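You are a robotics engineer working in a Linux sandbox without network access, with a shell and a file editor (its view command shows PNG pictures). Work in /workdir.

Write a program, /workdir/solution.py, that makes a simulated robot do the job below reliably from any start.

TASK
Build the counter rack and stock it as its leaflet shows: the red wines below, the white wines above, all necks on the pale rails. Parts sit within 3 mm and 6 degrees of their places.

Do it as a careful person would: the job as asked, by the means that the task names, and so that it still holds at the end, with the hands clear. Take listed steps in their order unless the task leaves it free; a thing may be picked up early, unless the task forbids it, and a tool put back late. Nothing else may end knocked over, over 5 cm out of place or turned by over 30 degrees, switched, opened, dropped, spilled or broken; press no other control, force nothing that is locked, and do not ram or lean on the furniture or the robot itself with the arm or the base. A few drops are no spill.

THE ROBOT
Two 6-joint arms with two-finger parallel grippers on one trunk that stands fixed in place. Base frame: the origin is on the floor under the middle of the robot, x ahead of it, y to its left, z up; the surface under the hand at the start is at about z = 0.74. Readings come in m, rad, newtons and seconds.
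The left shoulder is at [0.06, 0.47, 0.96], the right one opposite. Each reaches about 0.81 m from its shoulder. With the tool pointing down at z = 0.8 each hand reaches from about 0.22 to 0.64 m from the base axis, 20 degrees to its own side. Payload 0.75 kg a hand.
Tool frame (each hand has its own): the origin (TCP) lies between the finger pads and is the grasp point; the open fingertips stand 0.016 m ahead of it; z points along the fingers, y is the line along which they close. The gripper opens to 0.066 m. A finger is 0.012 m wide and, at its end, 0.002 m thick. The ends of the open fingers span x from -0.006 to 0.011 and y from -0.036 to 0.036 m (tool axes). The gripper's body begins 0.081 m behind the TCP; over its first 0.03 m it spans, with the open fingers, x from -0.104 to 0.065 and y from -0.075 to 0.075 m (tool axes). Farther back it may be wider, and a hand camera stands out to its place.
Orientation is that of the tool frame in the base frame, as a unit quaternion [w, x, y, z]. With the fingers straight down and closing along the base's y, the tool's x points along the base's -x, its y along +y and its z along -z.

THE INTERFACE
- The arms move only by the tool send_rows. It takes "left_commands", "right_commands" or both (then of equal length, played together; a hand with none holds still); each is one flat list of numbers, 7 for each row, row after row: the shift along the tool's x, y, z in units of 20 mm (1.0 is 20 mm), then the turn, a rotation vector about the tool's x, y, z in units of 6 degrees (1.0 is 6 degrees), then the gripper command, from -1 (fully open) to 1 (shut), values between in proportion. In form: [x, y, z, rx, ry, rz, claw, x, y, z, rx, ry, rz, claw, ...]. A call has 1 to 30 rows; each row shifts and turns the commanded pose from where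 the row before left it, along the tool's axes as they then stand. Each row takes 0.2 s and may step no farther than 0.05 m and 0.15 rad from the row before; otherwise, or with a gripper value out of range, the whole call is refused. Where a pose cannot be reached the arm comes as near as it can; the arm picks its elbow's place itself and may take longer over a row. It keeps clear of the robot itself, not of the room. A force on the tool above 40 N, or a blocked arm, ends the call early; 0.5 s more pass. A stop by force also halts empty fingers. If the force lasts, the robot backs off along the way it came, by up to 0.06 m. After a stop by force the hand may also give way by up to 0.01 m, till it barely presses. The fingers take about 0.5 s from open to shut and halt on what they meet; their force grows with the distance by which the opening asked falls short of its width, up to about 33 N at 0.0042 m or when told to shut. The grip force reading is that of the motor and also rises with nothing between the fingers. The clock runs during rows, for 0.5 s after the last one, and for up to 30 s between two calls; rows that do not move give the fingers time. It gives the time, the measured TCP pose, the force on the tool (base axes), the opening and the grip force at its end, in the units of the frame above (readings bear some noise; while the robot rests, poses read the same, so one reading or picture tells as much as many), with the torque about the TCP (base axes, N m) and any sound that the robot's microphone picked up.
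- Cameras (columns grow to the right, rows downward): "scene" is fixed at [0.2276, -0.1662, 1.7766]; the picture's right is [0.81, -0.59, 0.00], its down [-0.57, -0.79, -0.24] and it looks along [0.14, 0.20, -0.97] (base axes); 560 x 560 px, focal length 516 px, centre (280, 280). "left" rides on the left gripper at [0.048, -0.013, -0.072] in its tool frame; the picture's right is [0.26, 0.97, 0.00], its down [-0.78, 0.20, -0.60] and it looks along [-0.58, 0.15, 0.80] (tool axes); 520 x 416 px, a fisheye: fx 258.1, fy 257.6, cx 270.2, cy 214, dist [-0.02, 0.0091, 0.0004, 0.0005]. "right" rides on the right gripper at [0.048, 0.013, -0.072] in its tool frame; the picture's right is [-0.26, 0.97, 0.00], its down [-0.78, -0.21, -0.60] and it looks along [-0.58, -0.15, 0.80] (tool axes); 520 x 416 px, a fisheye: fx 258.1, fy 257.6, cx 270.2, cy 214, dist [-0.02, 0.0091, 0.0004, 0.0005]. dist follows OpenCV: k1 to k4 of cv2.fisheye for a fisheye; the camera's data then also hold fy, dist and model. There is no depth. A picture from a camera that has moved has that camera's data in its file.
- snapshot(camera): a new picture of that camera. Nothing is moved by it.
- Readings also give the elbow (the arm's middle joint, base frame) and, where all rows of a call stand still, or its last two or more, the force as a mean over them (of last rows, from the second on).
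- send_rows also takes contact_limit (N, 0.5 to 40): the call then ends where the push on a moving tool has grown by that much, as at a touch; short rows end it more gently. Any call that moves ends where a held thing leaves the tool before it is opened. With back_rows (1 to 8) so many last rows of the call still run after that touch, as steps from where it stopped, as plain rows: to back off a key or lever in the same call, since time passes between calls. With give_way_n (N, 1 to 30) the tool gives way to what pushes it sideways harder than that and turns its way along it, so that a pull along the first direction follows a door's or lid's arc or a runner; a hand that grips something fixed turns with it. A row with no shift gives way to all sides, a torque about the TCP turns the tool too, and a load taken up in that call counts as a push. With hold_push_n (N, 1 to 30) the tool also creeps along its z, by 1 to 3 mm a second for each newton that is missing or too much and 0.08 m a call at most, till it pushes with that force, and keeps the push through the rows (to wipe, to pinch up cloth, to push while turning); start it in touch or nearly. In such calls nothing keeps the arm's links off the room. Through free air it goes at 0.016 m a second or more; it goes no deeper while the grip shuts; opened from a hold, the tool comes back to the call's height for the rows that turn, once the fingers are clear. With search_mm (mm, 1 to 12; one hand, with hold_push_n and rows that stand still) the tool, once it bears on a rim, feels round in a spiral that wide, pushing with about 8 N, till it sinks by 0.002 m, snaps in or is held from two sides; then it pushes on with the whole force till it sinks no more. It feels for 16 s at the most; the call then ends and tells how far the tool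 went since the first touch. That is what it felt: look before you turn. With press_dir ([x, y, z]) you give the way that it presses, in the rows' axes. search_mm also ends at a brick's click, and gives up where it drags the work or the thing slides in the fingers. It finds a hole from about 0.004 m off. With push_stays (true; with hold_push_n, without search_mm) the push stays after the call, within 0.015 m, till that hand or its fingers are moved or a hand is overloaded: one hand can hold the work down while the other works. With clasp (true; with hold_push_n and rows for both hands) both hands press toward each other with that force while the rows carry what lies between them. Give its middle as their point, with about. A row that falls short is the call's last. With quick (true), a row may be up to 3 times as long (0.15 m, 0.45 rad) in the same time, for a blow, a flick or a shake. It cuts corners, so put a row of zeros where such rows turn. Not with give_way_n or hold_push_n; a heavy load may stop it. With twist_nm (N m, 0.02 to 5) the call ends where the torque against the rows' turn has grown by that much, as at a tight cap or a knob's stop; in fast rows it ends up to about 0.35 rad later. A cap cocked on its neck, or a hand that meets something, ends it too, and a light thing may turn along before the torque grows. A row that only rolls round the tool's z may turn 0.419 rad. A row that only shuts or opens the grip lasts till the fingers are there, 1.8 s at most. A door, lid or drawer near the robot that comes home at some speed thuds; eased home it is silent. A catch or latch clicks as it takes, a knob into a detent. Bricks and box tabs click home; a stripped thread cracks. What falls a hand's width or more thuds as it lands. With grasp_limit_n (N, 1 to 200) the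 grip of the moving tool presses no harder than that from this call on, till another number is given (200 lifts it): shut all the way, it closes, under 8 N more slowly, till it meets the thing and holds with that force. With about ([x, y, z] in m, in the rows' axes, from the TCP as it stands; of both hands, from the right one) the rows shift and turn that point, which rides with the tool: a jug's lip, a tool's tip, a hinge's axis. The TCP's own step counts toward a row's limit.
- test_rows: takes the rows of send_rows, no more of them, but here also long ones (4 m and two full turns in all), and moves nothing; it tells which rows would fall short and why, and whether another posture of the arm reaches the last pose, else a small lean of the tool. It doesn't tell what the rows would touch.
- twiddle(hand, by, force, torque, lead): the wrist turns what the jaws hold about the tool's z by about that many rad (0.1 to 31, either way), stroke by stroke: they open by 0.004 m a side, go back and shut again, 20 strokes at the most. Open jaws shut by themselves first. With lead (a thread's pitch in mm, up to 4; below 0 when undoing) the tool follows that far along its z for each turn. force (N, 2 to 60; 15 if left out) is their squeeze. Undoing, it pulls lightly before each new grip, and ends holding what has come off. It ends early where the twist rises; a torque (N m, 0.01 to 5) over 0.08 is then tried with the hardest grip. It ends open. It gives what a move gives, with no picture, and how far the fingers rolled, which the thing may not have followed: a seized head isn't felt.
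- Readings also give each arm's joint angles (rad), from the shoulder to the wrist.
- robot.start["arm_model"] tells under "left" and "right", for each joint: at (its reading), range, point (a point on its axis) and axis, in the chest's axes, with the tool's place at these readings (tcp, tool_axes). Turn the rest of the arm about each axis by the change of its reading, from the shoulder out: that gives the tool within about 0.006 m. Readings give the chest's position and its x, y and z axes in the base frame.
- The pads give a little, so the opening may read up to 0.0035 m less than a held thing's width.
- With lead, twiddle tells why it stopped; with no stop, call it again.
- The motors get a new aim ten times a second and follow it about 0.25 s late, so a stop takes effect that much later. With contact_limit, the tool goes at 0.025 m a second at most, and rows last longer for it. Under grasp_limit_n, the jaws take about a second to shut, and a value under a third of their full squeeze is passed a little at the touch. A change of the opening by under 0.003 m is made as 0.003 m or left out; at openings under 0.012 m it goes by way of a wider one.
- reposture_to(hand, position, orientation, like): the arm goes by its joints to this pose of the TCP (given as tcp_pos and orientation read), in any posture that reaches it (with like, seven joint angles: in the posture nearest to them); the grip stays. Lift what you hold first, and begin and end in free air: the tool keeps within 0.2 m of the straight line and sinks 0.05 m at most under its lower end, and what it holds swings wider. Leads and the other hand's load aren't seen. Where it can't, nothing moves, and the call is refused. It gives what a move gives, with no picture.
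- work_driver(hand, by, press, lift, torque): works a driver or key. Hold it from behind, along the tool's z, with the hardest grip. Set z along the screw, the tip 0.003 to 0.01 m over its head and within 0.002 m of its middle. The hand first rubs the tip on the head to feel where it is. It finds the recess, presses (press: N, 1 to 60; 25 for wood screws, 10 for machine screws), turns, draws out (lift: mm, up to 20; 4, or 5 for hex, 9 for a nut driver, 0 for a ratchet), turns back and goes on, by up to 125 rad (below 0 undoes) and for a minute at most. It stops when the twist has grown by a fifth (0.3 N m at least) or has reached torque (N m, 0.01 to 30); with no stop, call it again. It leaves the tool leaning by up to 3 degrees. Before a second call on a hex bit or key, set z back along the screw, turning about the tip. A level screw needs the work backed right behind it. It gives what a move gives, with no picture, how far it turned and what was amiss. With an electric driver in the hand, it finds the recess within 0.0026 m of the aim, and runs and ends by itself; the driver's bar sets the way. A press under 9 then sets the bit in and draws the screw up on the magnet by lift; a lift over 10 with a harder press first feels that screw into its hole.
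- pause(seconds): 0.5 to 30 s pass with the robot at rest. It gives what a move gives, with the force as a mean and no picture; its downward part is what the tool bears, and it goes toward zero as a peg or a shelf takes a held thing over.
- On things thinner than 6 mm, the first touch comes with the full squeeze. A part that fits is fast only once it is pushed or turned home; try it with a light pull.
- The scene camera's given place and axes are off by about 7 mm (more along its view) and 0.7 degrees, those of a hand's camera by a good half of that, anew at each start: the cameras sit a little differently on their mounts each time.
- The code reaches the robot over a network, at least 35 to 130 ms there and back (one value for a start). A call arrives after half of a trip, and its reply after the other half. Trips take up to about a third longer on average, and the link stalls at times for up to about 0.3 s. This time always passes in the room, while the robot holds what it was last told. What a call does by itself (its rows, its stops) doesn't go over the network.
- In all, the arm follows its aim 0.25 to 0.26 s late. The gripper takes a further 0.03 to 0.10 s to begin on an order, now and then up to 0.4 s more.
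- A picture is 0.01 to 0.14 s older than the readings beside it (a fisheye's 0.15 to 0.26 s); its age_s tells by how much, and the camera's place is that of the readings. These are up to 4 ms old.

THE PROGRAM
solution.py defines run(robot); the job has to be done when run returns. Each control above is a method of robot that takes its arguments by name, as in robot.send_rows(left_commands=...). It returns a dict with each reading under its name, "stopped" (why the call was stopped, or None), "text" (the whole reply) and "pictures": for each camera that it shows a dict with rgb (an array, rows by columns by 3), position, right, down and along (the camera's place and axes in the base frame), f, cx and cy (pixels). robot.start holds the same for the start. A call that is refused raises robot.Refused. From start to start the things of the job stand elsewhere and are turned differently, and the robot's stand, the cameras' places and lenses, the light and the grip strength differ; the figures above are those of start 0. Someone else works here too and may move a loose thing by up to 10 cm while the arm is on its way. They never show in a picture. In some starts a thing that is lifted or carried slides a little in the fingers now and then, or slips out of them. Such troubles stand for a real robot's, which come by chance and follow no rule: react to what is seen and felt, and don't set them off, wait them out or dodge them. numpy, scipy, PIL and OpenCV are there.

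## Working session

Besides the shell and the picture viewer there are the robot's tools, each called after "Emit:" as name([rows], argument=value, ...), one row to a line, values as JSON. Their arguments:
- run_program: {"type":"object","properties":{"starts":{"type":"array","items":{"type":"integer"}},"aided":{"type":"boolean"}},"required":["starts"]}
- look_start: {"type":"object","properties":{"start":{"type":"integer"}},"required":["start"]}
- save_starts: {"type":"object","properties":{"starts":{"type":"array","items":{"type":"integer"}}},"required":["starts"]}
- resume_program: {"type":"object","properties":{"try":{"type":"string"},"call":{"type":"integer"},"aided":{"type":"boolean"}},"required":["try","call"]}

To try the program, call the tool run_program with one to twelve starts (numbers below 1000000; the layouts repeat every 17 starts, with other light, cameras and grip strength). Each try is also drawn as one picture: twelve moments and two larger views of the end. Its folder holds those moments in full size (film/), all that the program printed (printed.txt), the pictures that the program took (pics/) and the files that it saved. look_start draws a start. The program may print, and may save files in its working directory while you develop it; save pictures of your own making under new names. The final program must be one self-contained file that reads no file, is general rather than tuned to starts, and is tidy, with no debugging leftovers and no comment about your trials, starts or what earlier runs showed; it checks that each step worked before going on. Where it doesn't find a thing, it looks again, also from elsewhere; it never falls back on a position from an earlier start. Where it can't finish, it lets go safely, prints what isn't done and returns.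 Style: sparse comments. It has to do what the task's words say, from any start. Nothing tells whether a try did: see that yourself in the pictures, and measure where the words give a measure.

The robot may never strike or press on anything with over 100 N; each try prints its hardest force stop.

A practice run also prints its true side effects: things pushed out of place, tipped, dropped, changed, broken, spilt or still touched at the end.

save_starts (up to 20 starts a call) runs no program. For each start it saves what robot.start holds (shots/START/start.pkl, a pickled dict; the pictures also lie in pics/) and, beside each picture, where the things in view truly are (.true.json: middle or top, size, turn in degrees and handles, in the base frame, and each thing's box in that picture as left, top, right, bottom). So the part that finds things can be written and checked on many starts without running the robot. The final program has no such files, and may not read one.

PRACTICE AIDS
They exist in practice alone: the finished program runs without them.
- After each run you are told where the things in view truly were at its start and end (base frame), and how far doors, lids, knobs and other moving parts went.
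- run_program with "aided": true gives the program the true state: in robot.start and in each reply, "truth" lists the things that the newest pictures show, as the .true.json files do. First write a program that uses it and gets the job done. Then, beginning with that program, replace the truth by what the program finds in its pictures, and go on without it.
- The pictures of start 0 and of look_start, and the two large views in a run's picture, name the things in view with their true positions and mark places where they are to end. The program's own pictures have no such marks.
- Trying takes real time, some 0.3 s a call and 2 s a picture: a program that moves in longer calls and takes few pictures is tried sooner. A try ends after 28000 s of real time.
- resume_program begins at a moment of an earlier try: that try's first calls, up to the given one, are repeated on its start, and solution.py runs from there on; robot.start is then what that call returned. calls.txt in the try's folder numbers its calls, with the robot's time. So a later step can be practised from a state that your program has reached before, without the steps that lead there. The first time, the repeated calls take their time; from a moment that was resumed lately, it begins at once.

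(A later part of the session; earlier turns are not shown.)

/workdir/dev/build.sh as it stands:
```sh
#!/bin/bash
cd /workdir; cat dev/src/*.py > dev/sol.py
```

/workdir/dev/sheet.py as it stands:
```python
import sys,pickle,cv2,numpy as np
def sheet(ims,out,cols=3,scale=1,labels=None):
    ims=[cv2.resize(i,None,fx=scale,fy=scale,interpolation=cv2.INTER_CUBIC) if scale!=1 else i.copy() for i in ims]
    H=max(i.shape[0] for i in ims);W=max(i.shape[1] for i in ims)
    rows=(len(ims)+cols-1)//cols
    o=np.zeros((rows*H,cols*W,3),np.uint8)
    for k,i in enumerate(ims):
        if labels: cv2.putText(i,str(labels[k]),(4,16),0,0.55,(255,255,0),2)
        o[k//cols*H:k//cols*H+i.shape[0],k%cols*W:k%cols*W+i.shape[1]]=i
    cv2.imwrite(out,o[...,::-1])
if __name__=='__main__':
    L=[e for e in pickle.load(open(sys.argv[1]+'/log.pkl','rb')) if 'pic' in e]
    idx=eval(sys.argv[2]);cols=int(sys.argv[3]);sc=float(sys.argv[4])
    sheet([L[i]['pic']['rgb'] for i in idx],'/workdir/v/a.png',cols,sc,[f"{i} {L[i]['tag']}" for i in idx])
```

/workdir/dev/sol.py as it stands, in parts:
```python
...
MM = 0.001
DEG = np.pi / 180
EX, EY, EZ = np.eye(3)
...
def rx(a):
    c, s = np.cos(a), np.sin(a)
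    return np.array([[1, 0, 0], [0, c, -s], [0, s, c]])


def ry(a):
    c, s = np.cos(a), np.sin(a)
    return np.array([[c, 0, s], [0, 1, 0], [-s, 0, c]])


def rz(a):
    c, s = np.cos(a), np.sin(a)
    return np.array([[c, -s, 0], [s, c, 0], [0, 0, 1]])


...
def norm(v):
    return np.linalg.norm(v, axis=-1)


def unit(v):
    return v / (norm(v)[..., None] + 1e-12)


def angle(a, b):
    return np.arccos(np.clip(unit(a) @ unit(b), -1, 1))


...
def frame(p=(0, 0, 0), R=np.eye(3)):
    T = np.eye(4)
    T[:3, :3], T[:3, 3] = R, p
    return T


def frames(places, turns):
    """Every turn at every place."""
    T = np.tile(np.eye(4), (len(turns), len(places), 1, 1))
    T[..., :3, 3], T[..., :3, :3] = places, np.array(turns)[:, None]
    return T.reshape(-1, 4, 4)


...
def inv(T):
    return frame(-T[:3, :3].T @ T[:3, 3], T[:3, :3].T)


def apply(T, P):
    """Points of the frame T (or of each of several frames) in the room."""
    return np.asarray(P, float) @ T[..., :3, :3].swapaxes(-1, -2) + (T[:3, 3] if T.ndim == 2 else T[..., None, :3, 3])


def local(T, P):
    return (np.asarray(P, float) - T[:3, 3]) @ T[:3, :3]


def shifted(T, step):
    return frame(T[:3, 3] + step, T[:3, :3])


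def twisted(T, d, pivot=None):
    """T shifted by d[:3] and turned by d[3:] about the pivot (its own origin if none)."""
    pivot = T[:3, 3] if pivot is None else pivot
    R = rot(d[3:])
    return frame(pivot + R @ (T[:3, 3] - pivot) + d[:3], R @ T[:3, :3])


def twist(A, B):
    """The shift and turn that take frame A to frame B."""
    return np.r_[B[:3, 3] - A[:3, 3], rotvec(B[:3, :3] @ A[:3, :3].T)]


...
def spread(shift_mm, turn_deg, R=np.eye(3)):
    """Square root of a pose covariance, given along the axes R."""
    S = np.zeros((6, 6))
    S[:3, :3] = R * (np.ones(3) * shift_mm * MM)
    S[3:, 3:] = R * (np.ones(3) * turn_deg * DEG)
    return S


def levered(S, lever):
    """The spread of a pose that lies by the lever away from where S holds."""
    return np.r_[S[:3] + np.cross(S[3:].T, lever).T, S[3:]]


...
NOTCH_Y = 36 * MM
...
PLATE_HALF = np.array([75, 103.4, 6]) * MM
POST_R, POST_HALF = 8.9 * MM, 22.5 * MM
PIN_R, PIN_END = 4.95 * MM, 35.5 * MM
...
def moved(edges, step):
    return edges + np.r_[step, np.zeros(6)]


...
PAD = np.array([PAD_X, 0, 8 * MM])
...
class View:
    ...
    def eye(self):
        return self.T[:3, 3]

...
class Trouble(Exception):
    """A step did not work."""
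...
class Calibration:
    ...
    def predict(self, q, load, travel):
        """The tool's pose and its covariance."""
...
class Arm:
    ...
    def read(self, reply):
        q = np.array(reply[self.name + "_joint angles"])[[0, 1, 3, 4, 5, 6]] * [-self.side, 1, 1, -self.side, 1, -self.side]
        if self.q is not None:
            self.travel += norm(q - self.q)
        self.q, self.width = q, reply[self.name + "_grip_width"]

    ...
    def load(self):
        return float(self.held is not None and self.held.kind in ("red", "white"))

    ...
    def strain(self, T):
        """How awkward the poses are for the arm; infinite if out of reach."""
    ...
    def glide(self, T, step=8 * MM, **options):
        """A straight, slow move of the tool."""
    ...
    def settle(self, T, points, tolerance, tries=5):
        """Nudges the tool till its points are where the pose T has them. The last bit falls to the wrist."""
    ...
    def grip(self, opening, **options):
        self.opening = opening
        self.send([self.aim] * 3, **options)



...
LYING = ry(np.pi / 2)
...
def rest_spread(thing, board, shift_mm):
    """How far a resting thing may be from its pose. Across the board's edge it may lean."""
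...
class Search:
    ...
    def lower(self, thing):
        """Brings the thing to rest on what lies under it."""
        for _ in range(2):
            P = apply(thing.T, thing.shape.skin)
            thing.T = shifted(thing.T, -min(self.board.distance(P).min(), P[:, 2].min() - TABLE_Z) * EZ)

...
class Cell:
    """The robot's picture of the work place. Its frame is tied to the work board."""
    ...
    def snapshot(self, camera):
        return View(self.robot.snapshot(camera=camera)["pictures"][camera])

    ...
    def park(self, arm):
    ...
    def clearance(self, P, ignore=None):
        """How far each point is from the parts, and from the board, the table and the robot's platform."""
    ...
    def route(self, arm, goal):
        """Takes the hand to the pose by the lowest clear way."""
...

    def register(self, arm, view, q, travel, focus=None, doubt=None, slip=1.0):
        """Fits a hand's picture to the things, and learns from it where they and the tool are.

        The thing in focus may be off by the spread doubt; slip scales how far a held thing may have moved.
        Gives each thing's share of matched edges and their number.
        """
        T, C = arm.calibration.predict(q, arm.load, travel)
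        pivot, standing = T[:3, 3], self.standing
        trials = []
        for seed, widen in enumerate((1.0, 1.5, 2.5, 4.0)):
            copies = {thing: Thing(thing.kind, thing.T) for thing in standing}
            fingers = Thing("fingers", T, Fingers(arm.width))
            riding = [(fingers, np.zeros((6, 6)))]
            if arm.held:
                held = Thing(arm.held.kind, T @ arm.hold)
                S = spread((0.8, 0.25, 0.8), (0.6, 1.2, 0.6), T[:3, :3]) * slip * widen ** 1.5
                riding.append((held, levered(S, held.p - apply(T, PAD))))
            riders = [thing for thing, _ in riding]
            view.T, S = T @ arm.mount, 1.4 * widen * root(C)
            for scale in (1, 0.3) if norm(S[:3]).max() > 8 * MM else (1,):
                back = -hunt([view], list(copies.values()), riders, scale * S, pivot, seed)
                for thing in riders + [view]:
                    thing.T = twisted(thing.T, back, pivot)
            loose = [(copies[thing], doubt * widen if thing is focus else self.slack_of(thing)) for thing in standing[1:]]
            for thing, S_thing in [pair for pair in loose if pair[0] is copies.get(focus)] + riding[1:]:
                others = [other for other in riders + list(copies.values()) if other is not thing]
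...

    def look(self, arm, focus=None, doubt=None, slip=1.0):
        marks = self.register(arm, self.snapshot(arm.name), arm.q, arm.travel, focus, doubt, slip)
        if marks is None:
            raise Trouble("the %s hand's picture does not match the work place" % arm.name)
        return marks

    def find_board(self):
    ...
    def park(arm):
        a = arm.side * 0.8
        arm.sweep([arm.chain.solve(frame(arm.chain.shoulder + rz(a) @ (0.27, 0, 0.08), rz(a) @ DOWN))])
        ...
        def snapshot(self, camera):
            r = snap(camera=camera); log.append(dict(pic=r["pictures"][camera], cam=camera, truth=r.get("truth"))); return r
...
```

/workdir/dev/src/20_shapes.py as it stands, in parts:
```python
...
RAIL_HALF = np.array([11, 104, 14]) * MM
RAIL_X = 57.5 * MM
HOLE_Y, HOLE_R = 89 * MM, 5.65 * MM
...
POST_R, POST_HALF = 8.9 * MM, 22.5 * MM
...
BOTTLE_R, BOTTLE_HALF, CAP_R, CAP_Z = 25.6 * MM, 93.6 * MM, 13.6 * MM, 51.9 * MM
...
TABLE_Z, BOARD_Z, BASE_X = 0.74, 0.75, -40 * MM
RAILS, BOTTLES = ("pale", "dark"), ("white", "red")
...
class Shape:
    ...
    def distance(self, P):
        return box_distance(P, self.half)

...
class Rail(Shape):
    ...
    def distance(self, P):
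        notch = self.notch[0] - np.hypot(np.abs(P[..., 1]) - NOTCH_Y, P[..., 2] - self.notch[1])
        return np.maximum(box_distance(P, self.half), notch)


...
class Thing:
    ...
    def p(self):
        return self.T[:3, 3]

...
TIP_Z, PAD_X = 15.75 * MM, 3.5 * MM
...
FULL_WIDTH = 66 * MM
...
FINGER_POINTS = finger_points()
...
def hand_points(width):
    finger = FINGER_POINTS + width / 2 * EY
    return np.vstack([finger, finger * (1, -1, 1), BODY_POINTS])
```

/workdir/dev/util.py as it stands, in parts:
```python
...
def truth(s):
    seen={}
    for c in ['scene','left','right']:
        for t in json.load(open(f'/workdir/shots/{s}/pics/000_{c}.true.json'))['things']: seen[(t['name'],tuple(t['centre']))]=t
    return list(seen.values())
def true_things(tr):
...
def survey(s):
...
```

View /workdir/v/a.png

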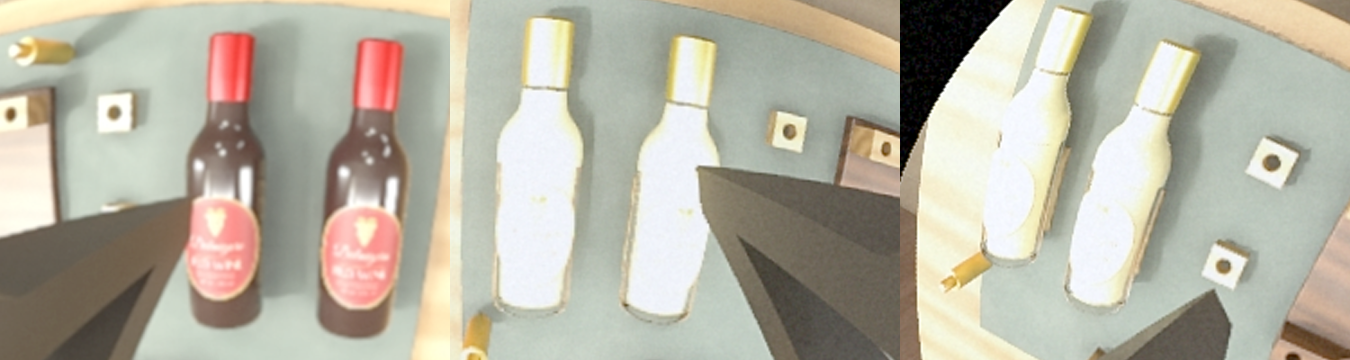

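```bash
cd /workdir/dev && cat > src/60_plan.py <<'E'


# ---------------------------------------------------------------- choosing how to take and set down

HOVER = 55 * MM
BOTTLE_BALANCE = -18 * MM


class Grips:
    """Ways to hold a part: the tool's frames in the part's frame, with their costs and widths."""

    def __init__(self, rows):
        frames_, costs, widths = [], [], []
        for point, closing, approach, depth, width, cost in rows:
            x = np.cross(closing, approach)
            frames_.append(frame(point - depth * approach - PAD_X * x, np.c_[x, closing, approach]))
            costs.append(cost)
            widths.append(width)
        self.frames, self.costs, self.widths = np.array(frames_), np.array(costs), np.array(widths)


def post_grips():
    for tilt in range(-64, 65, 8):
        blind = np.exp(-((tilt - 31) / 14) ** 2)
        yield (5 * MM * EZ, EY, ry(tilt * DEG) @ -EZ, (11 if abs(tilt) > 44 else 8) * MM, 2 * POST_R,
               ((tilt + 12) / 40) ** 2 + blind)


def bottle_grips():
    for tilt, roll, side in itertools.product(range(-48, 49, 8), range(-28, 29, 7), (1, -1)):
        R = rz(roll * DEG) @ ry(tilt * DEG)
        yield BOTTLE_BALANCE * EZ, R @ EY * side, R @ EX, 4 * MM, 2 * BOTTLE_R, (tilt / 35) ** 2 + (roll / 18) ** 2


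def rail_grips():
    for face, y, tilt, side in itertools.product(range(4), (0, -74, 74, -90, 90), range(-54, 55, 9), (1, -1)):
        R = ry(face * np.pi / 2) @ rx(tilt * DEG)
        if y or not face % 2:
            yield (y * MM * EY + 2 * MM * ry(face * np.pi / 2) @ EZ, R @ EX * side, R @ -EZ, 9 * MM,
                   2 * RAIL_HALF[2 * (face % 2)], (tilt / 35) ** 2 + (y / 60) ** 2)


GRIPS = {"post": Grips(post_grips())}
GRIPS.update(dict.fromkeys(BOTTLES, Grips(bottle_grips())))
GRIPS.update(dict.fromkeys(RAILS, Grips(rail_grips())))
HULL = hand_points(0.04)[cv2.convexHull(hand_points(0.04)[:, [0, 2]].astype(np.float32), returnPoints=False)[:, 0]]


def opening_for(width):
    return min(width + 14 * MM, FULL_WIDTH - 2 * MM)


def way_out(T):
    """The direction nearest to straight up in which open fingers leave a part."""
    return unit(EZ - T[2, 1] * T[:3, 1])


def alike(kind, taking):
    """Turns of a part that serve as well for taking it or for setting it down, with their costs."""
    if kind == "post":
        return [(rz(a * DEG) @ rx(end), 0) for a in range(0, 360, 10) for end in (0, np.pi)]
    if kind in BOTTLES:
        return [(rz(a * DEG), 3 * (a != 0) + abs(a) / 10) for a in ((0,) if taking else range(-28, 29, 7))]
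    if taking:
        return [(ry(a * DEG), (a / 12) ** 2) for a in range(-28, 29, 7)]
    return [(np.eye(3), 0), (rz(np.pi), 0)]


class Stance:
    """A part in one place, and what it costs each arm to have its hand on it there."""

    def __init__(self, cell, kind, T, part, taking=False, grips=None, turns=None, cost=0.0):
        self.cell, self.kind, self.T, self.part = cell, kind, T, part
        self.grips = grips or GRIPS[kind]
        turns, costs = zip(*(turns or alike(kind, taking)))
        self.variants = T @ frames([np.zeros(3)], turns)
        self.tools = self.variants[:, None] @ self.grips.frames
        heights = self.tools[..., 2, :3] @ HULL.T + self.tools[..., 2, 3:]
        fair = (self.tools[..., 2, 2] < -0.35) & (heights.min(-1) > TABLE_Z)
        self.checked = np.zeros(fair.shape, bool)
        self.costs = {}
        for arm in cell.arms:
            self.costs[arm] = np.full(fair.shape, np.inf)
            if fair.any():
                self.costs[arm][fair] = arm.strain(self.tools[fair])
            self.costs[arm] += cost + np.array(costs)[:, None]

    def check(self, k, n):
        """Adds the cost of coming close to other things."""
        T = self.tools[k, n]
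        P = apply(T, hand_points(opening_for(self.grips.widths[n])))
        body = np.arange(len(P)) >= 2 * len(FINGER_POINTS)
        around, below = self.cell.clearance(P + np.array([0, 0.4, 0.8])[:, None, None] * HOVER * way_out(T), self.part)
        own = Thing(self.kind, self.T).distance(P[body])
        room = np.array([(around[:, ~body].min() - 2.5 * MM) / 0.004, (below[:, ~body].min() - 0.5 * MM) / 0.003,
                         (min(around[:, body].min(), below[:, body].min(), own.min()) - 6 * MM) / 0.008])
        self.checked[k, n] = True
        for costs in self.costs.values():
            costs[k, n] += 3 * np.exp(-room).sum() if room.min() > 0 else np.inf


def best_grip(arm, *stances):
    """The cheapest grip that serves the arm in all the stances: its cost, its number and the variant in each."""
    for _ in range(400):
        total = stances[0].grips.costs + sum(stance.costs[arm].min(0) for stance in stances)
        n = total.argmin()
        variants = [stance.costs[arm][:, n].argmin() for stance in stances]
        unchecked = [(stance, k) for stance, k in zip(stances, variants) if not stance.checked[k, n]]
        if total[n] == np.inf or not unchecked:
            return total[n], n, variants
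        unchecked[0][0].check(unchecked[0][1], n)
    return np.inf, n, variants


class Move:
    """The best way for one hand to take a part from one stance to another."""

    def __init__(self, cell, source, goal):
        self.source, self.goal = source, goal
        (self.cost, n, (k, _)), self.arm = min(((best_grip(arm, source, goal), arm) for arm in cell.arms), key=lambda option: option[0][0])
        self.grip, self.width = source.grips.frames[n], source.grips.widths[n]
        self.approach = inv(source.T) @ source.tools[k, n]
E
cat > t20.py <<'E'
from util import *
class Rb:
    def __init__(s,st): s.start=st
def cell_for(s):
    st=pickle.load(open(f'/workdir/shots/{s}/start.pkl','rb'))
    c=Cell(Rb(st));tt=true_things(truth(s))
    c.board=[t for t in tt if t.kind=='board'][0];c.base=[t for t in tt if t.kind=='base'][0]
    c.parts=[t for t in tt if t.kind not in('board','base')]
    for t in c.parts:
        if t.kind in BOTTLES: t.T=frame(t.p,rz(np.pi)@LYING)
    c.leaflet=Thing('leaflet',survey(s+17)[1][2].T)
    return c
def desc(arm,T):
    z=T[:3,2];return f"{arm.name[0]} t{np.degrees(np.arccos(-z[2])):.0f}"
if __name__=='__main__':
  for s in map(int,sys.argv[1:]):
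    c=cell_for(s);B=c.base.T;t0=time.time();out=[]
    R=rz(np.pi)@LYING
    steps=[[('red',frame((-.0017,y,.0448),R)) for y in(-.036,.036)],[('post',frame((x,y,.0625))) for x in(-RAIL_X,RAIL_X) for y in (-HOLE_Y,HOLE_Y)],[('pale',frame((-RAIL_X,0,.099))),('dark',frame((RAIL_X,0,.099)))],[('white',frame((-.0017,y,.1178),R)) for y in(-.036,.036)]]
    for step in steps:
        parts=[p for p in c.parts if p.kind in [k for k,_ in step]]
        src=[Stance(c,p.kind,p.T,p,True) for p in parts];dst=[Stance(c,k,B@T,None) for k,T in step]
        M=[[Move(c,a,b) if a.kind==b.kind else None for b in dst] for a in src]
        C=np.array([[min(m.cost,99) if m else 999 for m in r] for r in M])
        perm=min(itertools.permutations(range(len(dst)),len(src)),key=lambda p:sum(C[i,j] for i,j in enumerate(p)))
        for i,j in enumerate(perm):
            m=M[i][j];out.append(f"{parts[i].kind[:2]}:{C[i,j]:.1f}{m.arm.name[0]}");parts[i].T=dst[j].T
    print(s,'%.1fs'%(time.time()-t0),' '.join(out))
E
./build.sh; python t20.py $(seq 0 16)
```

```text
0 0.8s re:0.3l re:1.3l po:0.3l po:0.2r po:0.4l po:0.9r pa:0.8r da:0.8l wh:1.3r wh:0.4r
1 1.0s re:11.7l re:6.9l po:0.4l po:99.0l po:0.3l po:0.3r pa:99.0l da:3.2l wh:0.3r wh:0.4r
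2 1.0s re:3.8r re:7.0l po:1.1r po:0.3r po:0.8r po:0.2r pa:0.3r da:2.7r wh:0.3r wh:0.3r
3 0.8s re:7.8l re:99.0l po:0.7l po:0.2r po:0.3r po:0.2l pa:1.9r da:9.1l wh:0.7r wh:0.3r
4 1.0s re:2.2l re:6.7l po:0.3r po:0.2l po:0.1l po:0.1r pa:0.3r da:2.3l wh:0.3r wh:0.9r
5 0.8s re:1.9l re:8.9l po:3.5l po:0.7r po:0.2l po:0.2r pa:0.4r da:2.3l wh:0.3r wh:0.4r
6 1.2s re:2.2l re:0.6l po:0.2l po:0.3l po:0.2r po:0.6r pa:1.8r da:99.0l wh:0.5r wh:2.3r
7 1.3s re:3.7r re:7.0l po:0.7r po:0.2r po:0.7r po:0.4r pa:0.4r da:3.6r wh:0.3r wh:0.3r
8 0.5s re:0.3l re:1.3l po:99.0l po:0.3r po:0.4r po:0.1r pa:0.3r da:0.8l wh:1.3r wh:0.4r
9 1.0s re:0.6l re:3.7l po:0.1l po:0.5r po:0.3l po:0.2r pa:0.5r da:1.5l wh:0.5r wh:0.3r
10 0.9s re:1.3l re:6.7l po:0.2l po:1.0r po:0.2l po:0.4r pa:1.3r da:2.7l wh:0.3r wh:0.9r
11 0.8s re:0.3l re:1.3l po:0.2r po:0.9l po:0.2l po:3.8r pa:0.4r da:0.8l wh:1.3r wh:0.4r
12 1.2s re:0.3l re:1.3l po:0.2l po:0.2r po:0.5l po:0.9l pa:0.6r da:0.8l wh:1.3r wh:0.4r
13 0.9s re:2.2l re:0.6l po:4.2r po:0.2r po:0.5l po:0.2r pa:1.8r da:2.0l wh:0.5r wh:2.3r
14 1.0s re:1.3l re:6.7l po:0.3l po:0.5r po:0.5r po:0.2r pa:1.1r da:2.5l wh:0.3r wh:0.9r
15 1.2s re:1.3l re:6.7l po:0.2l po:0.3r po:0.2l po:0.3r pa:2.9r da:3.5l wh:0.3r wh:0.9r
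16 1.2s re:1.3l re:6.7l po:0.3r po:0.1l po:3.5l po:0.2r pa:3.9r da:3.3l wh:0.3r wh:0.9r
```

```bash
cd /workdir/dev && python - <<'E'
p='src/50_cell.py';s=open(p).read()
s=s.replace("focus=None, doubt=None, slip=1.0):\n        \"\"\"Fits","focus=None, doubt=None):\n        \"\"\"Fits")
s=s.replace("The thing in focus may be off by the spread doubt; slip scales how far a held thing may have moved.","The thing in focus, standing or held, may be off by the spread doubt.")
s=s.replace('''                S = spread((0.8, 0.25, 0.8), (0.6, 1.2, 0.6), T[:3, :3]) * slip * widen ** 1.5
                riding.append((held, levered(S, held.p - apply(T, PAD))))
''','''                S = doubt if focus is arm.held else spread((0.6, 0.2, 0.6), (0.4, 0.8, 0.4), T[:3, :3])
                riding.append((held, levered(S * widen ** 1.7, held.p - apply(T, PAD))))
''')
s=s.replace('''    def look(self, arm, focus=None, doubt=None, slip=1.0):
        marks = self.register(arm, self.snapshot(arm.name), arm.q, arm.travel, focus, doubt, slip)''','''    def look(self, arm, focus=None, doubt=None):
        marks = self.register(arm, self.snapshot(arm.name), arm.q, arm.travel, focus, doubt)''')
open(p,'w').write(s)
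p='src/60_plan.py';s=open(p).read()
s=s.replace('''    def __init__(self, rows):
        frames_, costs, widths = [], [], []
        for point, closing, approach, depth, width, cost in rows:
            x = np.cross(closing, approach)
            frames_.append(frame(point - depth * approach - PAD_X * x, np.c_[x, closing, approach]))
            costs.append(cost)
            widths.append(width)
        self.frames, self.costs, self.widths = np.array(frames_), np.array(costs), np.array(widths)
''','''    def __init__(self, rows):
        self.frames, self.widths, self.costs = (np.array(column) for column in zip(*rows))


def pinch(point, closing, approach, depth):
    """The tool's frame with the point between the pads, by the depth ahead of the TCP."""
    x = np.cross(closing, approach)
    return frame(point - depth * approach - PAD_X * x, np.c_[x, closing, approach])
''')
s=s.replace('''        yield (5 * MM * EZ, EY, ry(tilt * DEG) @ -EZ, (11 if abs(tilt) > 44 else 8) * MM, 2 * POST_R,
''','''        yield (pinch(5 * MM * EZ, EY, ry(tilt * DEG) @ -EZ, (11 if abs(tilt) > 44 else 8) * MM), 2 * POST_R,
''')
s=s.replace("yield BOTTLE_BALANCE * EZ, R @ EY * side, R @ EX, 4 * MM, 2","yield pinch(BOTTLE_BALANCE * EZ, R @ EY * side, R @ EX, 4 * MM), 2")
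s=s.replace("yield (y * MM * EY + 2 * MM * ry(face * np.pi / 2) @ EZ, R @ EX * side, R @ -EZ, 9 * MM,","yield (pinch(y * MM * EY + 2 * MM * ry(face * np.pi / 2) @ EZ, R @ EX * side, R @ -EZ, 9 * MM),")
open(p,'w').write(s)
E
cat > src/70_job.py <<'E'


# ---------------------------------------------------------------- the job

PIN = PIN_END - POST_HALF
RAIL_TOP = 2 * (PLATE_HALF[2] + RAIL_HALF[2])
STOREY = 2 * (POST_HALF + RAIL_HALF[2])
BOTTLE_X, BOTTLE_Z = -1.7 * MM, 44.8 * MM
NECK_TO_PALE = rz(np.pi) @ LYING
# The leaflet's steps: each part's kind and its pose in the frame of the rack's base.
STEPS = ([("red", frame((BOTTLE_X, y, BOTTLE_Z), NECK_TO_PALE)) for y in (-NOTCH_Y, NOTCH_Y)],
         [("post", frame((x, y, RAIL_TOP + POST_HALF))) for x in (-RAIL_X, RAIL_X) for y in (-HOLE_Y, HOLE_Y)],
         [(kind, frame((x, 0, RAIL_TOP + STOREY - RAIL_HALF[2]))) for kind, x in zip(RAILS, (-RAIL_X, RAIL_X))],
         [("white", frame((BOTTLE_X, y, BOTTLE_Z + STOREY), NECK_TO_PALE)) for y in (-NOTCH_Y, NOTCH_Y)])
# The points of a part that have to meet their marks, and how closely (x, y, z).
LEADS = {"post": ([(0, 0, -PIN_END)], (0.5, 0.5, 1.5))}
LEADS.update(dict.fromkeys(RAILS, ([(0, y, -RAIL_HALF[2]) for y in (-HOLE_Y, HOLE_Y)], (0.6, 0.6, 1.8))))
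LEADS.update(dict.fromkeys(BOTTLES, ([(0, 0, z) for z in (-RAIL_X, RAIL_X)], (0.7, 1.5, 2.0))))


def off_place(part, T):
    """How far the part is from the pose: the distance and the angle that matter for its kind."""
    turn = angle(part.axis, Thing(part.kind, T).axis)
    if part.kind not in BOTTLES:
        turn = min(turn, np.pi - turn)
    if part.kind in RAILS:
        turn = max(turn, angle(part.T[:3, 2], T[:3, 2]))
    return norm(part.p - T[:3, 3]), turn


class Job:
    def __init__(self, robot):
        self.cell = Cell(robot)

    def occupant(self, kind, pose):
        for part in self.cell.parts:
            if part.kind == kind:
                distance, turn = off_place(part, self.cell.base.T @ pose)
                if distance < 2.4 * MM and turn < 4.5 * DEG:
                    return part
        return None

    def take(self, move):
        cell, arm, part = self.cell, move.arm, move.source.part

        def above(height):
            T = part.T @ move.approach
            return shifted(T, height * way_out(T))

        for other in cell.arms:
            if other is not arm:
                cell.park(other)
        arm.opening = opening_for(move.width)
        cell.route(arm, above(HOVER))
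        for doubt in (3.5, 1.5):
            if cell.look(arm, part, rest_spread(part, cell.board, doubt))[part][0] < 0.35:
                raise Trouble("the %s part is not where it was" % part.kind)
            if norm(twist(arm.T, above(HOVER)) * (1, 1, 0.3, 0.1, 0.1, 0.1)) < 3 * MM:
                break
            arm.glide(above(HOVER))
        arm.glide(above(4 * MM))
        arm.settle(above(4 * MM), PAD, np.array([1.5, 1.5, 3]) * MM, tries=2)
        if cell.look(arm, part, rest_spread(part, cell.board, 1.5))[part][0] < 0.3:
            raise Trouble("the %s part is not between the fingers" % part.kind)
        arm.settle(above(0), PAD, np.array([1.0, 1.0, 1.5]) * MM, tries=3)
        seen = inv(arm.T) @ part.T @ move.approach
        arm.grip(0)
        if not -6 * MM < arm.width - move.width < 8 * MM:
            raise Trouble("the fingers missed the %s part" % part.kind)
        d = twist(frame(PAD), seen @ frame(PAD)) * (1, 0, 1, 0, 1, 0)
        arm.held, arm.hold = part, twisted(inv(move.grip), d, PAD)
        if part in cell.seated:
            cell.seated.remove(part)
        if not arm.glide(shifted(arm.T, 0.8 * HOVER * EZ)):
            raise Trouble("the %s part did not come up" % part.kind)
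        cell.look(arm, part, spread((1.2, 0.3, 1.2), (1, 2, 1), arm.T[:3, :3]))

    def put(self, arm, goal):
        cell, part = self.cell, arm.held
        stance = Stance(cell, part.kind, goal.T, part, grips=Grips([(inv(arm.hold), arm.width, 0)]))
        cost, _, (k,) = best_grip(arm, stance)
        if cost == np.inf:
            raise Trouble("the %s part cannot be set down as it is held" % part.kind)
        pose = inv(cell.base.T) @ stance.variants[k]
        leads, tolerance = LEADS[part.kind]
        leads = local(stance.variants[k], apply(goal.T, leads))
        tolerance = np.array(tolerance) * MM

        def above(height):
            return shifted(cell.base.T @ pose, height * EZ) @ inv(arm.hold)

        cell.route(arm, above(PIN + 30 * MM))
        for attempt in range(4):
            cell.look(arm)
            arm.glide(above(PIN + 4 * MM))
            for _ in range(4):
                arm.settle(above(PIN + 3 * MM), apply(arm.hold, leads), tolerance)
                cell.look(arm)
                if arm.settle(above(PIN + 3 * MM), apply(arm.hold, leads), tolerance, tries=0) < 1.5:
                    break
            arm.glide(above(0), step=3 * MM, free=False)
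            cell.look(arm)
            rise = (apply(part.T, leads) - apply(cell.base.T @ pose, leads))[:, 2]
            if rise.max() < 4 * MM:
                break
            arm.glide(above(PIN + 10 * MM), step=4 * MM)
        else:
            raise Trouble("the %s part does not go in" % part.kind)
        arm.grip(opening_for(arm.width + 2 * MM))
        arm.held = None
        part.T = cell.base.T @ pose
        arm.glide(shifted(arm.T, HOVER * way_out(arm.T)))
        cell.look(arm, part, spread(1, 1))

    def plan(self, slots, parts):
        cell = self.cell
        sources = [Stance(cell, part.kind, part.T, part, taking=True) for part in parts]
        goals = [Stance(cell, kind, cell.base.T @ pose, None) for kind, pose in slots]
        moves = {(a, b): Move(cell, a, b) for a in sources for b in goals if a.kind == b.kind}
        pairings = [[moves[pair] for pair in zip(order, goals) if pair in moves] for order in itertools.permutations(sources)]
        best = min(pairings, key=lambda pairing: sum(min(move.cost, 99) - 1000 for move in pairing))
        possible = [move for move in best if move.cost < np.inf]
        if not possible:
            raise Trouble("out of reach")
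        return max(possible, key=lambda move: move.cost)

    def work(self):
        cell = self.cell
        cell.find_board()
        cell.survey()
        for step in STEPS:
            for _ in range(7):
                cell.seated = [part for part in (self.occupant(*slot) for other in STEPS for slot in other) if part]
                slots = [slot for slot in step if not self.occupant(*slot)]
                if not slots:
                    break
                kinds = [kind for kind, _ in slots]
                move = self.plan(slots, [part for part in cell.parts if part.kind in kinds and part not in cell.seated])
                self.take(move)
                self.put(move.arm, move.goal)
        for arm in cell.arms:
            cell.park(arm)


def run(robot):
    Job(robot).work()
E
rm src/90_run.py
cat > harness.py <<'E'


# ======== DEV HARNESS ========
import pickle as _pickle, time as _time, traceback as _tb
_LOG, _OUT = [], []
_state = {"truth": None, "t": 0.0}
def _say(*a):
    _OUT.append("%6.1f " % _state["t"] + " ".join(str(x) for x in a))
def _f(v, k=1000, n=1):
    return "[" + " ".join("%.*f" % (n, x * k) for x in np.ravel(v)) + "]"
class _Robot:
    def __init__(self, robot):
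        self._r, self.start, self.Refused = robot, robot.start, robot.Refused
        self.calls = 0
    def __getattr__(self, name):
        f = getattr(self._r, name)
        def call(**kw):
            r = f(**kw); self.calls += 1
            _state["t"] = r.get("t", _state["t"]); _state["reply"] = r; _state["calls"] = self.calls
            if name == "snapshot":
                _state["truth"] = r.get("truth"); _state["pic"] = r["pictures"][kw["camera"]]
            if r.get("stopped"): _say("STOPPED", r["stopped"])
            for line in str(r.get("text", "")).splitlines():
                if "sound" in line.lower() or "heard" in line.lower(): _say("TEXT", line)
            return r
        return call
def _wrap(cls, name, after=None, before=None):
    f = getattr(cls, name)
    def g(self, *a, **k):
        pre = before(self, *a, **k) if before else None
        r = f(self, *a, **k)
        if after: after(self, r, pre, *a, **k)
        return r
    setattr(cls, name, g)
def _snap_after(self, view, pre, camera):
    view.pic, view.truth, view.call = _state["pic"], _state["truth"], _state["calls"]
def _reg_before(self, arm, view, q, travel, *a, **k):
    return arm.calibration.predict(q, arm.load, travel)[0], {t: t.T for t in self.standing}, arm.hold, _time.process_time()
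def _reg_after(self, marks, pre, arm, view, q, travel, focus=None, doubt=None):
    tool = view.T @ inv(arm.mount)
    things = self.standing + [arm.held] * bool(arm.held)
    _LOG.append(dict(pic=view.pic, T=view.T, truth=view.truth, things=[(t.kind, t.T) for t in things], tool=tool, width=arm.width, q=q, arm=arm.name, held=bool(arm.held), predicted=pre[0], before=[(t.kind, T) for t, T in pre[1].items()], hold0=pre[2], mount=arm.mount, marks=marks and [marks[t] for t in things], focus=things.index(focus) if focus in things else None))
    if marks is None:
        return _say("look", len(_LOG) - 1, "FAILED")
    d = twist(pre[0], tool)
    s = "look %d c%d %s %.1fs d%s%s board %.2f base %.2f/%d" % (len(_LOG) - 1, view.call, arm.name[0], _time.process_time() - pre[3], _f(d[:3]), _f(d[3:], 1 / DEG), marks[self.board][0], *marks[self.base])
    if focus is not None and focus is not arm.held:
        s += " focus %.2f/%d moved%s" % (*marks[focus], _f(focus.p - pre[1][focus][:3, 3]))
    if arm.held:
        d = twist(pre[2], arm.hold)
        s += " held %.2f/%d slid%s%s" % (*marks[arm.held], _f(d[:3]), _f(d[3:], 1 / DEG))
    who = arm.held or focus
    tr = view.truth["things"] if isinstance(view.truth, dict) else view.truth
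    if who is not None and tr:
        c = lambda t: np.array(t["centre"])
        b = [t for t in tr if "base" in t["name"]]
        if b: _state["off"] = c(b[0]) - 0.02 * EZ - self.base.p
        if "off" in _state:
            near = min(tr, key=lambda t: norm(c(t) - who.p - _state["off"]))
            s += " err%s tilt %s" % (_f(who.p + _state["off"] - c(near)), near["tilt"])
    _say(s)
def _follow_after(self, r, pre, path, **k):
    reply = _state["reply"]
    _LOG2.append(dict(arm=self.name, aim=self.aim.copy(), q=self.q.copy(), goal=path[-1], before=pre[0], slack=pre[1], load=self.load, held=self.held and self.held.kind, force=reply[self.name + "_force"], free=k.get("free", True), n=len(path)))
    d = twist(self.chain.pose(path[-1]), self.chain.pose(self.q))
    _say("   follow", len(path), "miss", _f(d[:3]), _f(self.q - path[-1], n=0), "F", _f(reply[self.name + "_force"], 1, 0), "w %.1f" % (self.width * 1000))
_LOG2 = []
_wrap(Cell, "snapshot", _snap_after)
_wrap(Cell, "register", _reg_after, _reg_before)
_wrap(Arm, "follow", _follow_after, lambda self, *a, **k: (self.q.copy(), self.slack.copy()))
_wrap(Arm, "grip", lambda self, r, pre, o, **k: _say("grip %.1f -> %.1f" % (o * 1000, self.width * 1000)))
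_wrap(Arm, "settle", lambda self, r, pre, *a, **k: _say("  settled %.1f" % r))
_wrap(Cell, "survey", lambda self, r, pre: _say("SURVEY missing", r, [(t.kind, _f(t.p, 1, 3)) for t in self.parts]))
_wrap(Job, "take", None, lambda self, m: _say("TAKE", m.source.kind, m.arm.name, "cost %.1f" % m.cost, _f(m.source.T[:3, 3], 1, 3), "->", _f(m.goal.T[:3, 3], 1, 3), "grip", _f(m.grip[:3, 3], n=0), "tool z", _f((m.source.T @ m.approach)[:3, 2], 1, 2), "x", _f((m.source.T @ m.approach)[:3, 0], 1, 2)))
_wrap(Job, "put", lambda self, r, pre, arm, goal: _say("PUT off %.1f mm %.1f deg" % tuple(np.array(off_place(pre, goal.T)) * (1000, 1 / DEG))), lambda self, arm, goal: (_say("PUT"), arm.held)[1])
_init = Trouble.__init__
def _trouble(self, *a):
    _say("TROUBLE", *a); _init(self, *a)
Trouble.__init__ = _trouble
_run = run
def run(robot):
    t0 = _time.time()
    try:
        _run(_Robot(robot))
    except Exception:
        _say(_tb.format_exc()); print(_tb.format_exc()[-400:])
    print("sim %.0f s, real %.0f s, looks %d, troubles %d" % (_state["t"], _time.time() - t0, len(_LOG), sum("TROUBLE" in l for l in _OUT)))
    open("trace.txt", "w").write("\n".join(_OUT) + "\n")
    _pickle.dump(_LOG, open("log.pkl", "wb")); _pickle.dump(_LOG2, open("moves.pkl", "wb"))
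E
cat > build.sh <<'E'
#!/bin/bash
# build.sh [dev|final]: dev/sol.py always; solution.py with or without the harness
cd /workdir; cat dev/src/*.py > dev/sol.py
[ "$1" = dev ] && cat dev/sol.py dev/harness.py > solution.py
[ "$1" = final ] && cp dev/sol.py solution.py
python -m pyflakes dev/sol.py 2>/dev/null; python -m py_compile dev/sol.py
E
./build.sh dev; python t20.py 0
```

```text
0 0.8s re:0.3l re:1.3l po:0.3l po:0.2r po:0.4l po:0.9r pa:0.8r da:0.8l wh:1.3r wh:0.4r
```

Emit:
run_program(starts=[0], aided=true)

```text
start 0: the program ran to its end; ended at 535 s after 405 calls; force stops 0; side effects: rack white is still touched; picture: runs/011_start0/film.png
truly, at the start (base frame, m): brass rack post middle [0.272, 0.117, 0.785], turned -86.0 degrees; brass rack post middle [0.485, -0.369, 0.785], turned 18.0 degrees; brass rack post middle [0.582, 0.113, 0.775], turned 65.0 degrees; brass rack post middle [0.529, -0.013, 0.785], turned 148.0 degrees; pale neck rail middle [0.565, -0.146, 0.764], turned -108.0 degrees; dark body rail middle [0.534, 0.125, 0.764], turned -90.0 degrees; sealed red quarter bottle middle [0.365, 0.245, 0.775], turned 90.0 degrees; sealed red quarter bottle middle [0.365, 0.333, 0.775], turned 90.0 degrees; sealed white quarter bottle middle [0.365, -0.245, 0.775], turned 90.0 degrees; sealed white quarter bottle middle [0.365, -0.333, 0.775], turned 90.0 degrees; bottle rack base middle [0.369, 0.0, 0.77], turned -90.0 degrees; counter rack work board middle [0.409, 0.0, 0.751], turned -90.0 degrees
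truly, at the end (base frame, m): brass rack post middle [0.427, 0.089, 0.812], turned -127.0 degrees; brass rack post middle [0.312, -0.089, 0.812], turned 6.0 degrees; brass rack post middle [0.312, 0.089, 0.812], turned 158.0 degrees; pale neck rail middle [0.311, 0.0, 0.849], turned -90.0 degrees; dark body rail middle [0.427, 0.0, 0.849], turned -90.0 degrees; sealed red quarter bottle middle [0.368, 0.036, 0.796], turned 90.0 degrees; sealed red quarter bottle middle [0.367, -0.036, 0.796], turned 90.0 degrees; sealed white quarter bottle middle [0.37, -0.035, 0.89], turned 90.0 degrees; sealed white quarter bottle middle [0.368, 0.036, 0.869], turned 90.0 degrees; bottle rack base middle [0.369, 0.0, 0.77], turned -90.0 degrees; counter rack work board middle [0.409, 0.0, 0.751], turned -90.0 degrees; chocolate carton middle [0.334, 0.745, 0.75], turned -90.0 degrees; counter rack leaflet middle [0.745, -0.079, 0.873], turned -92.0 degrees; sealed tea tin middle [0.454, 0.745, 0.751], turned -90.0 degrees
 "solution.py", line 1606, in run
    Job(robot).work()
    ~~~~~~~~~~~~~~~^^
  File "solution.py", line 1600, in work
    self.put(move.arm, move.goal)
    ~~~~~~~~^^^^^^^^^^^^^^^^^^^^^
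  File "solution.py", line 1637, in g
    r = f(self, *a, **k)
  File "solution.py", line 1568, in put
    raise Trouble("the %s part does not go in" % part.kind)
<run_path>.Trouble: the white part does not go in

sim 535 s, real 538 s, looks 131, troubles 1
```

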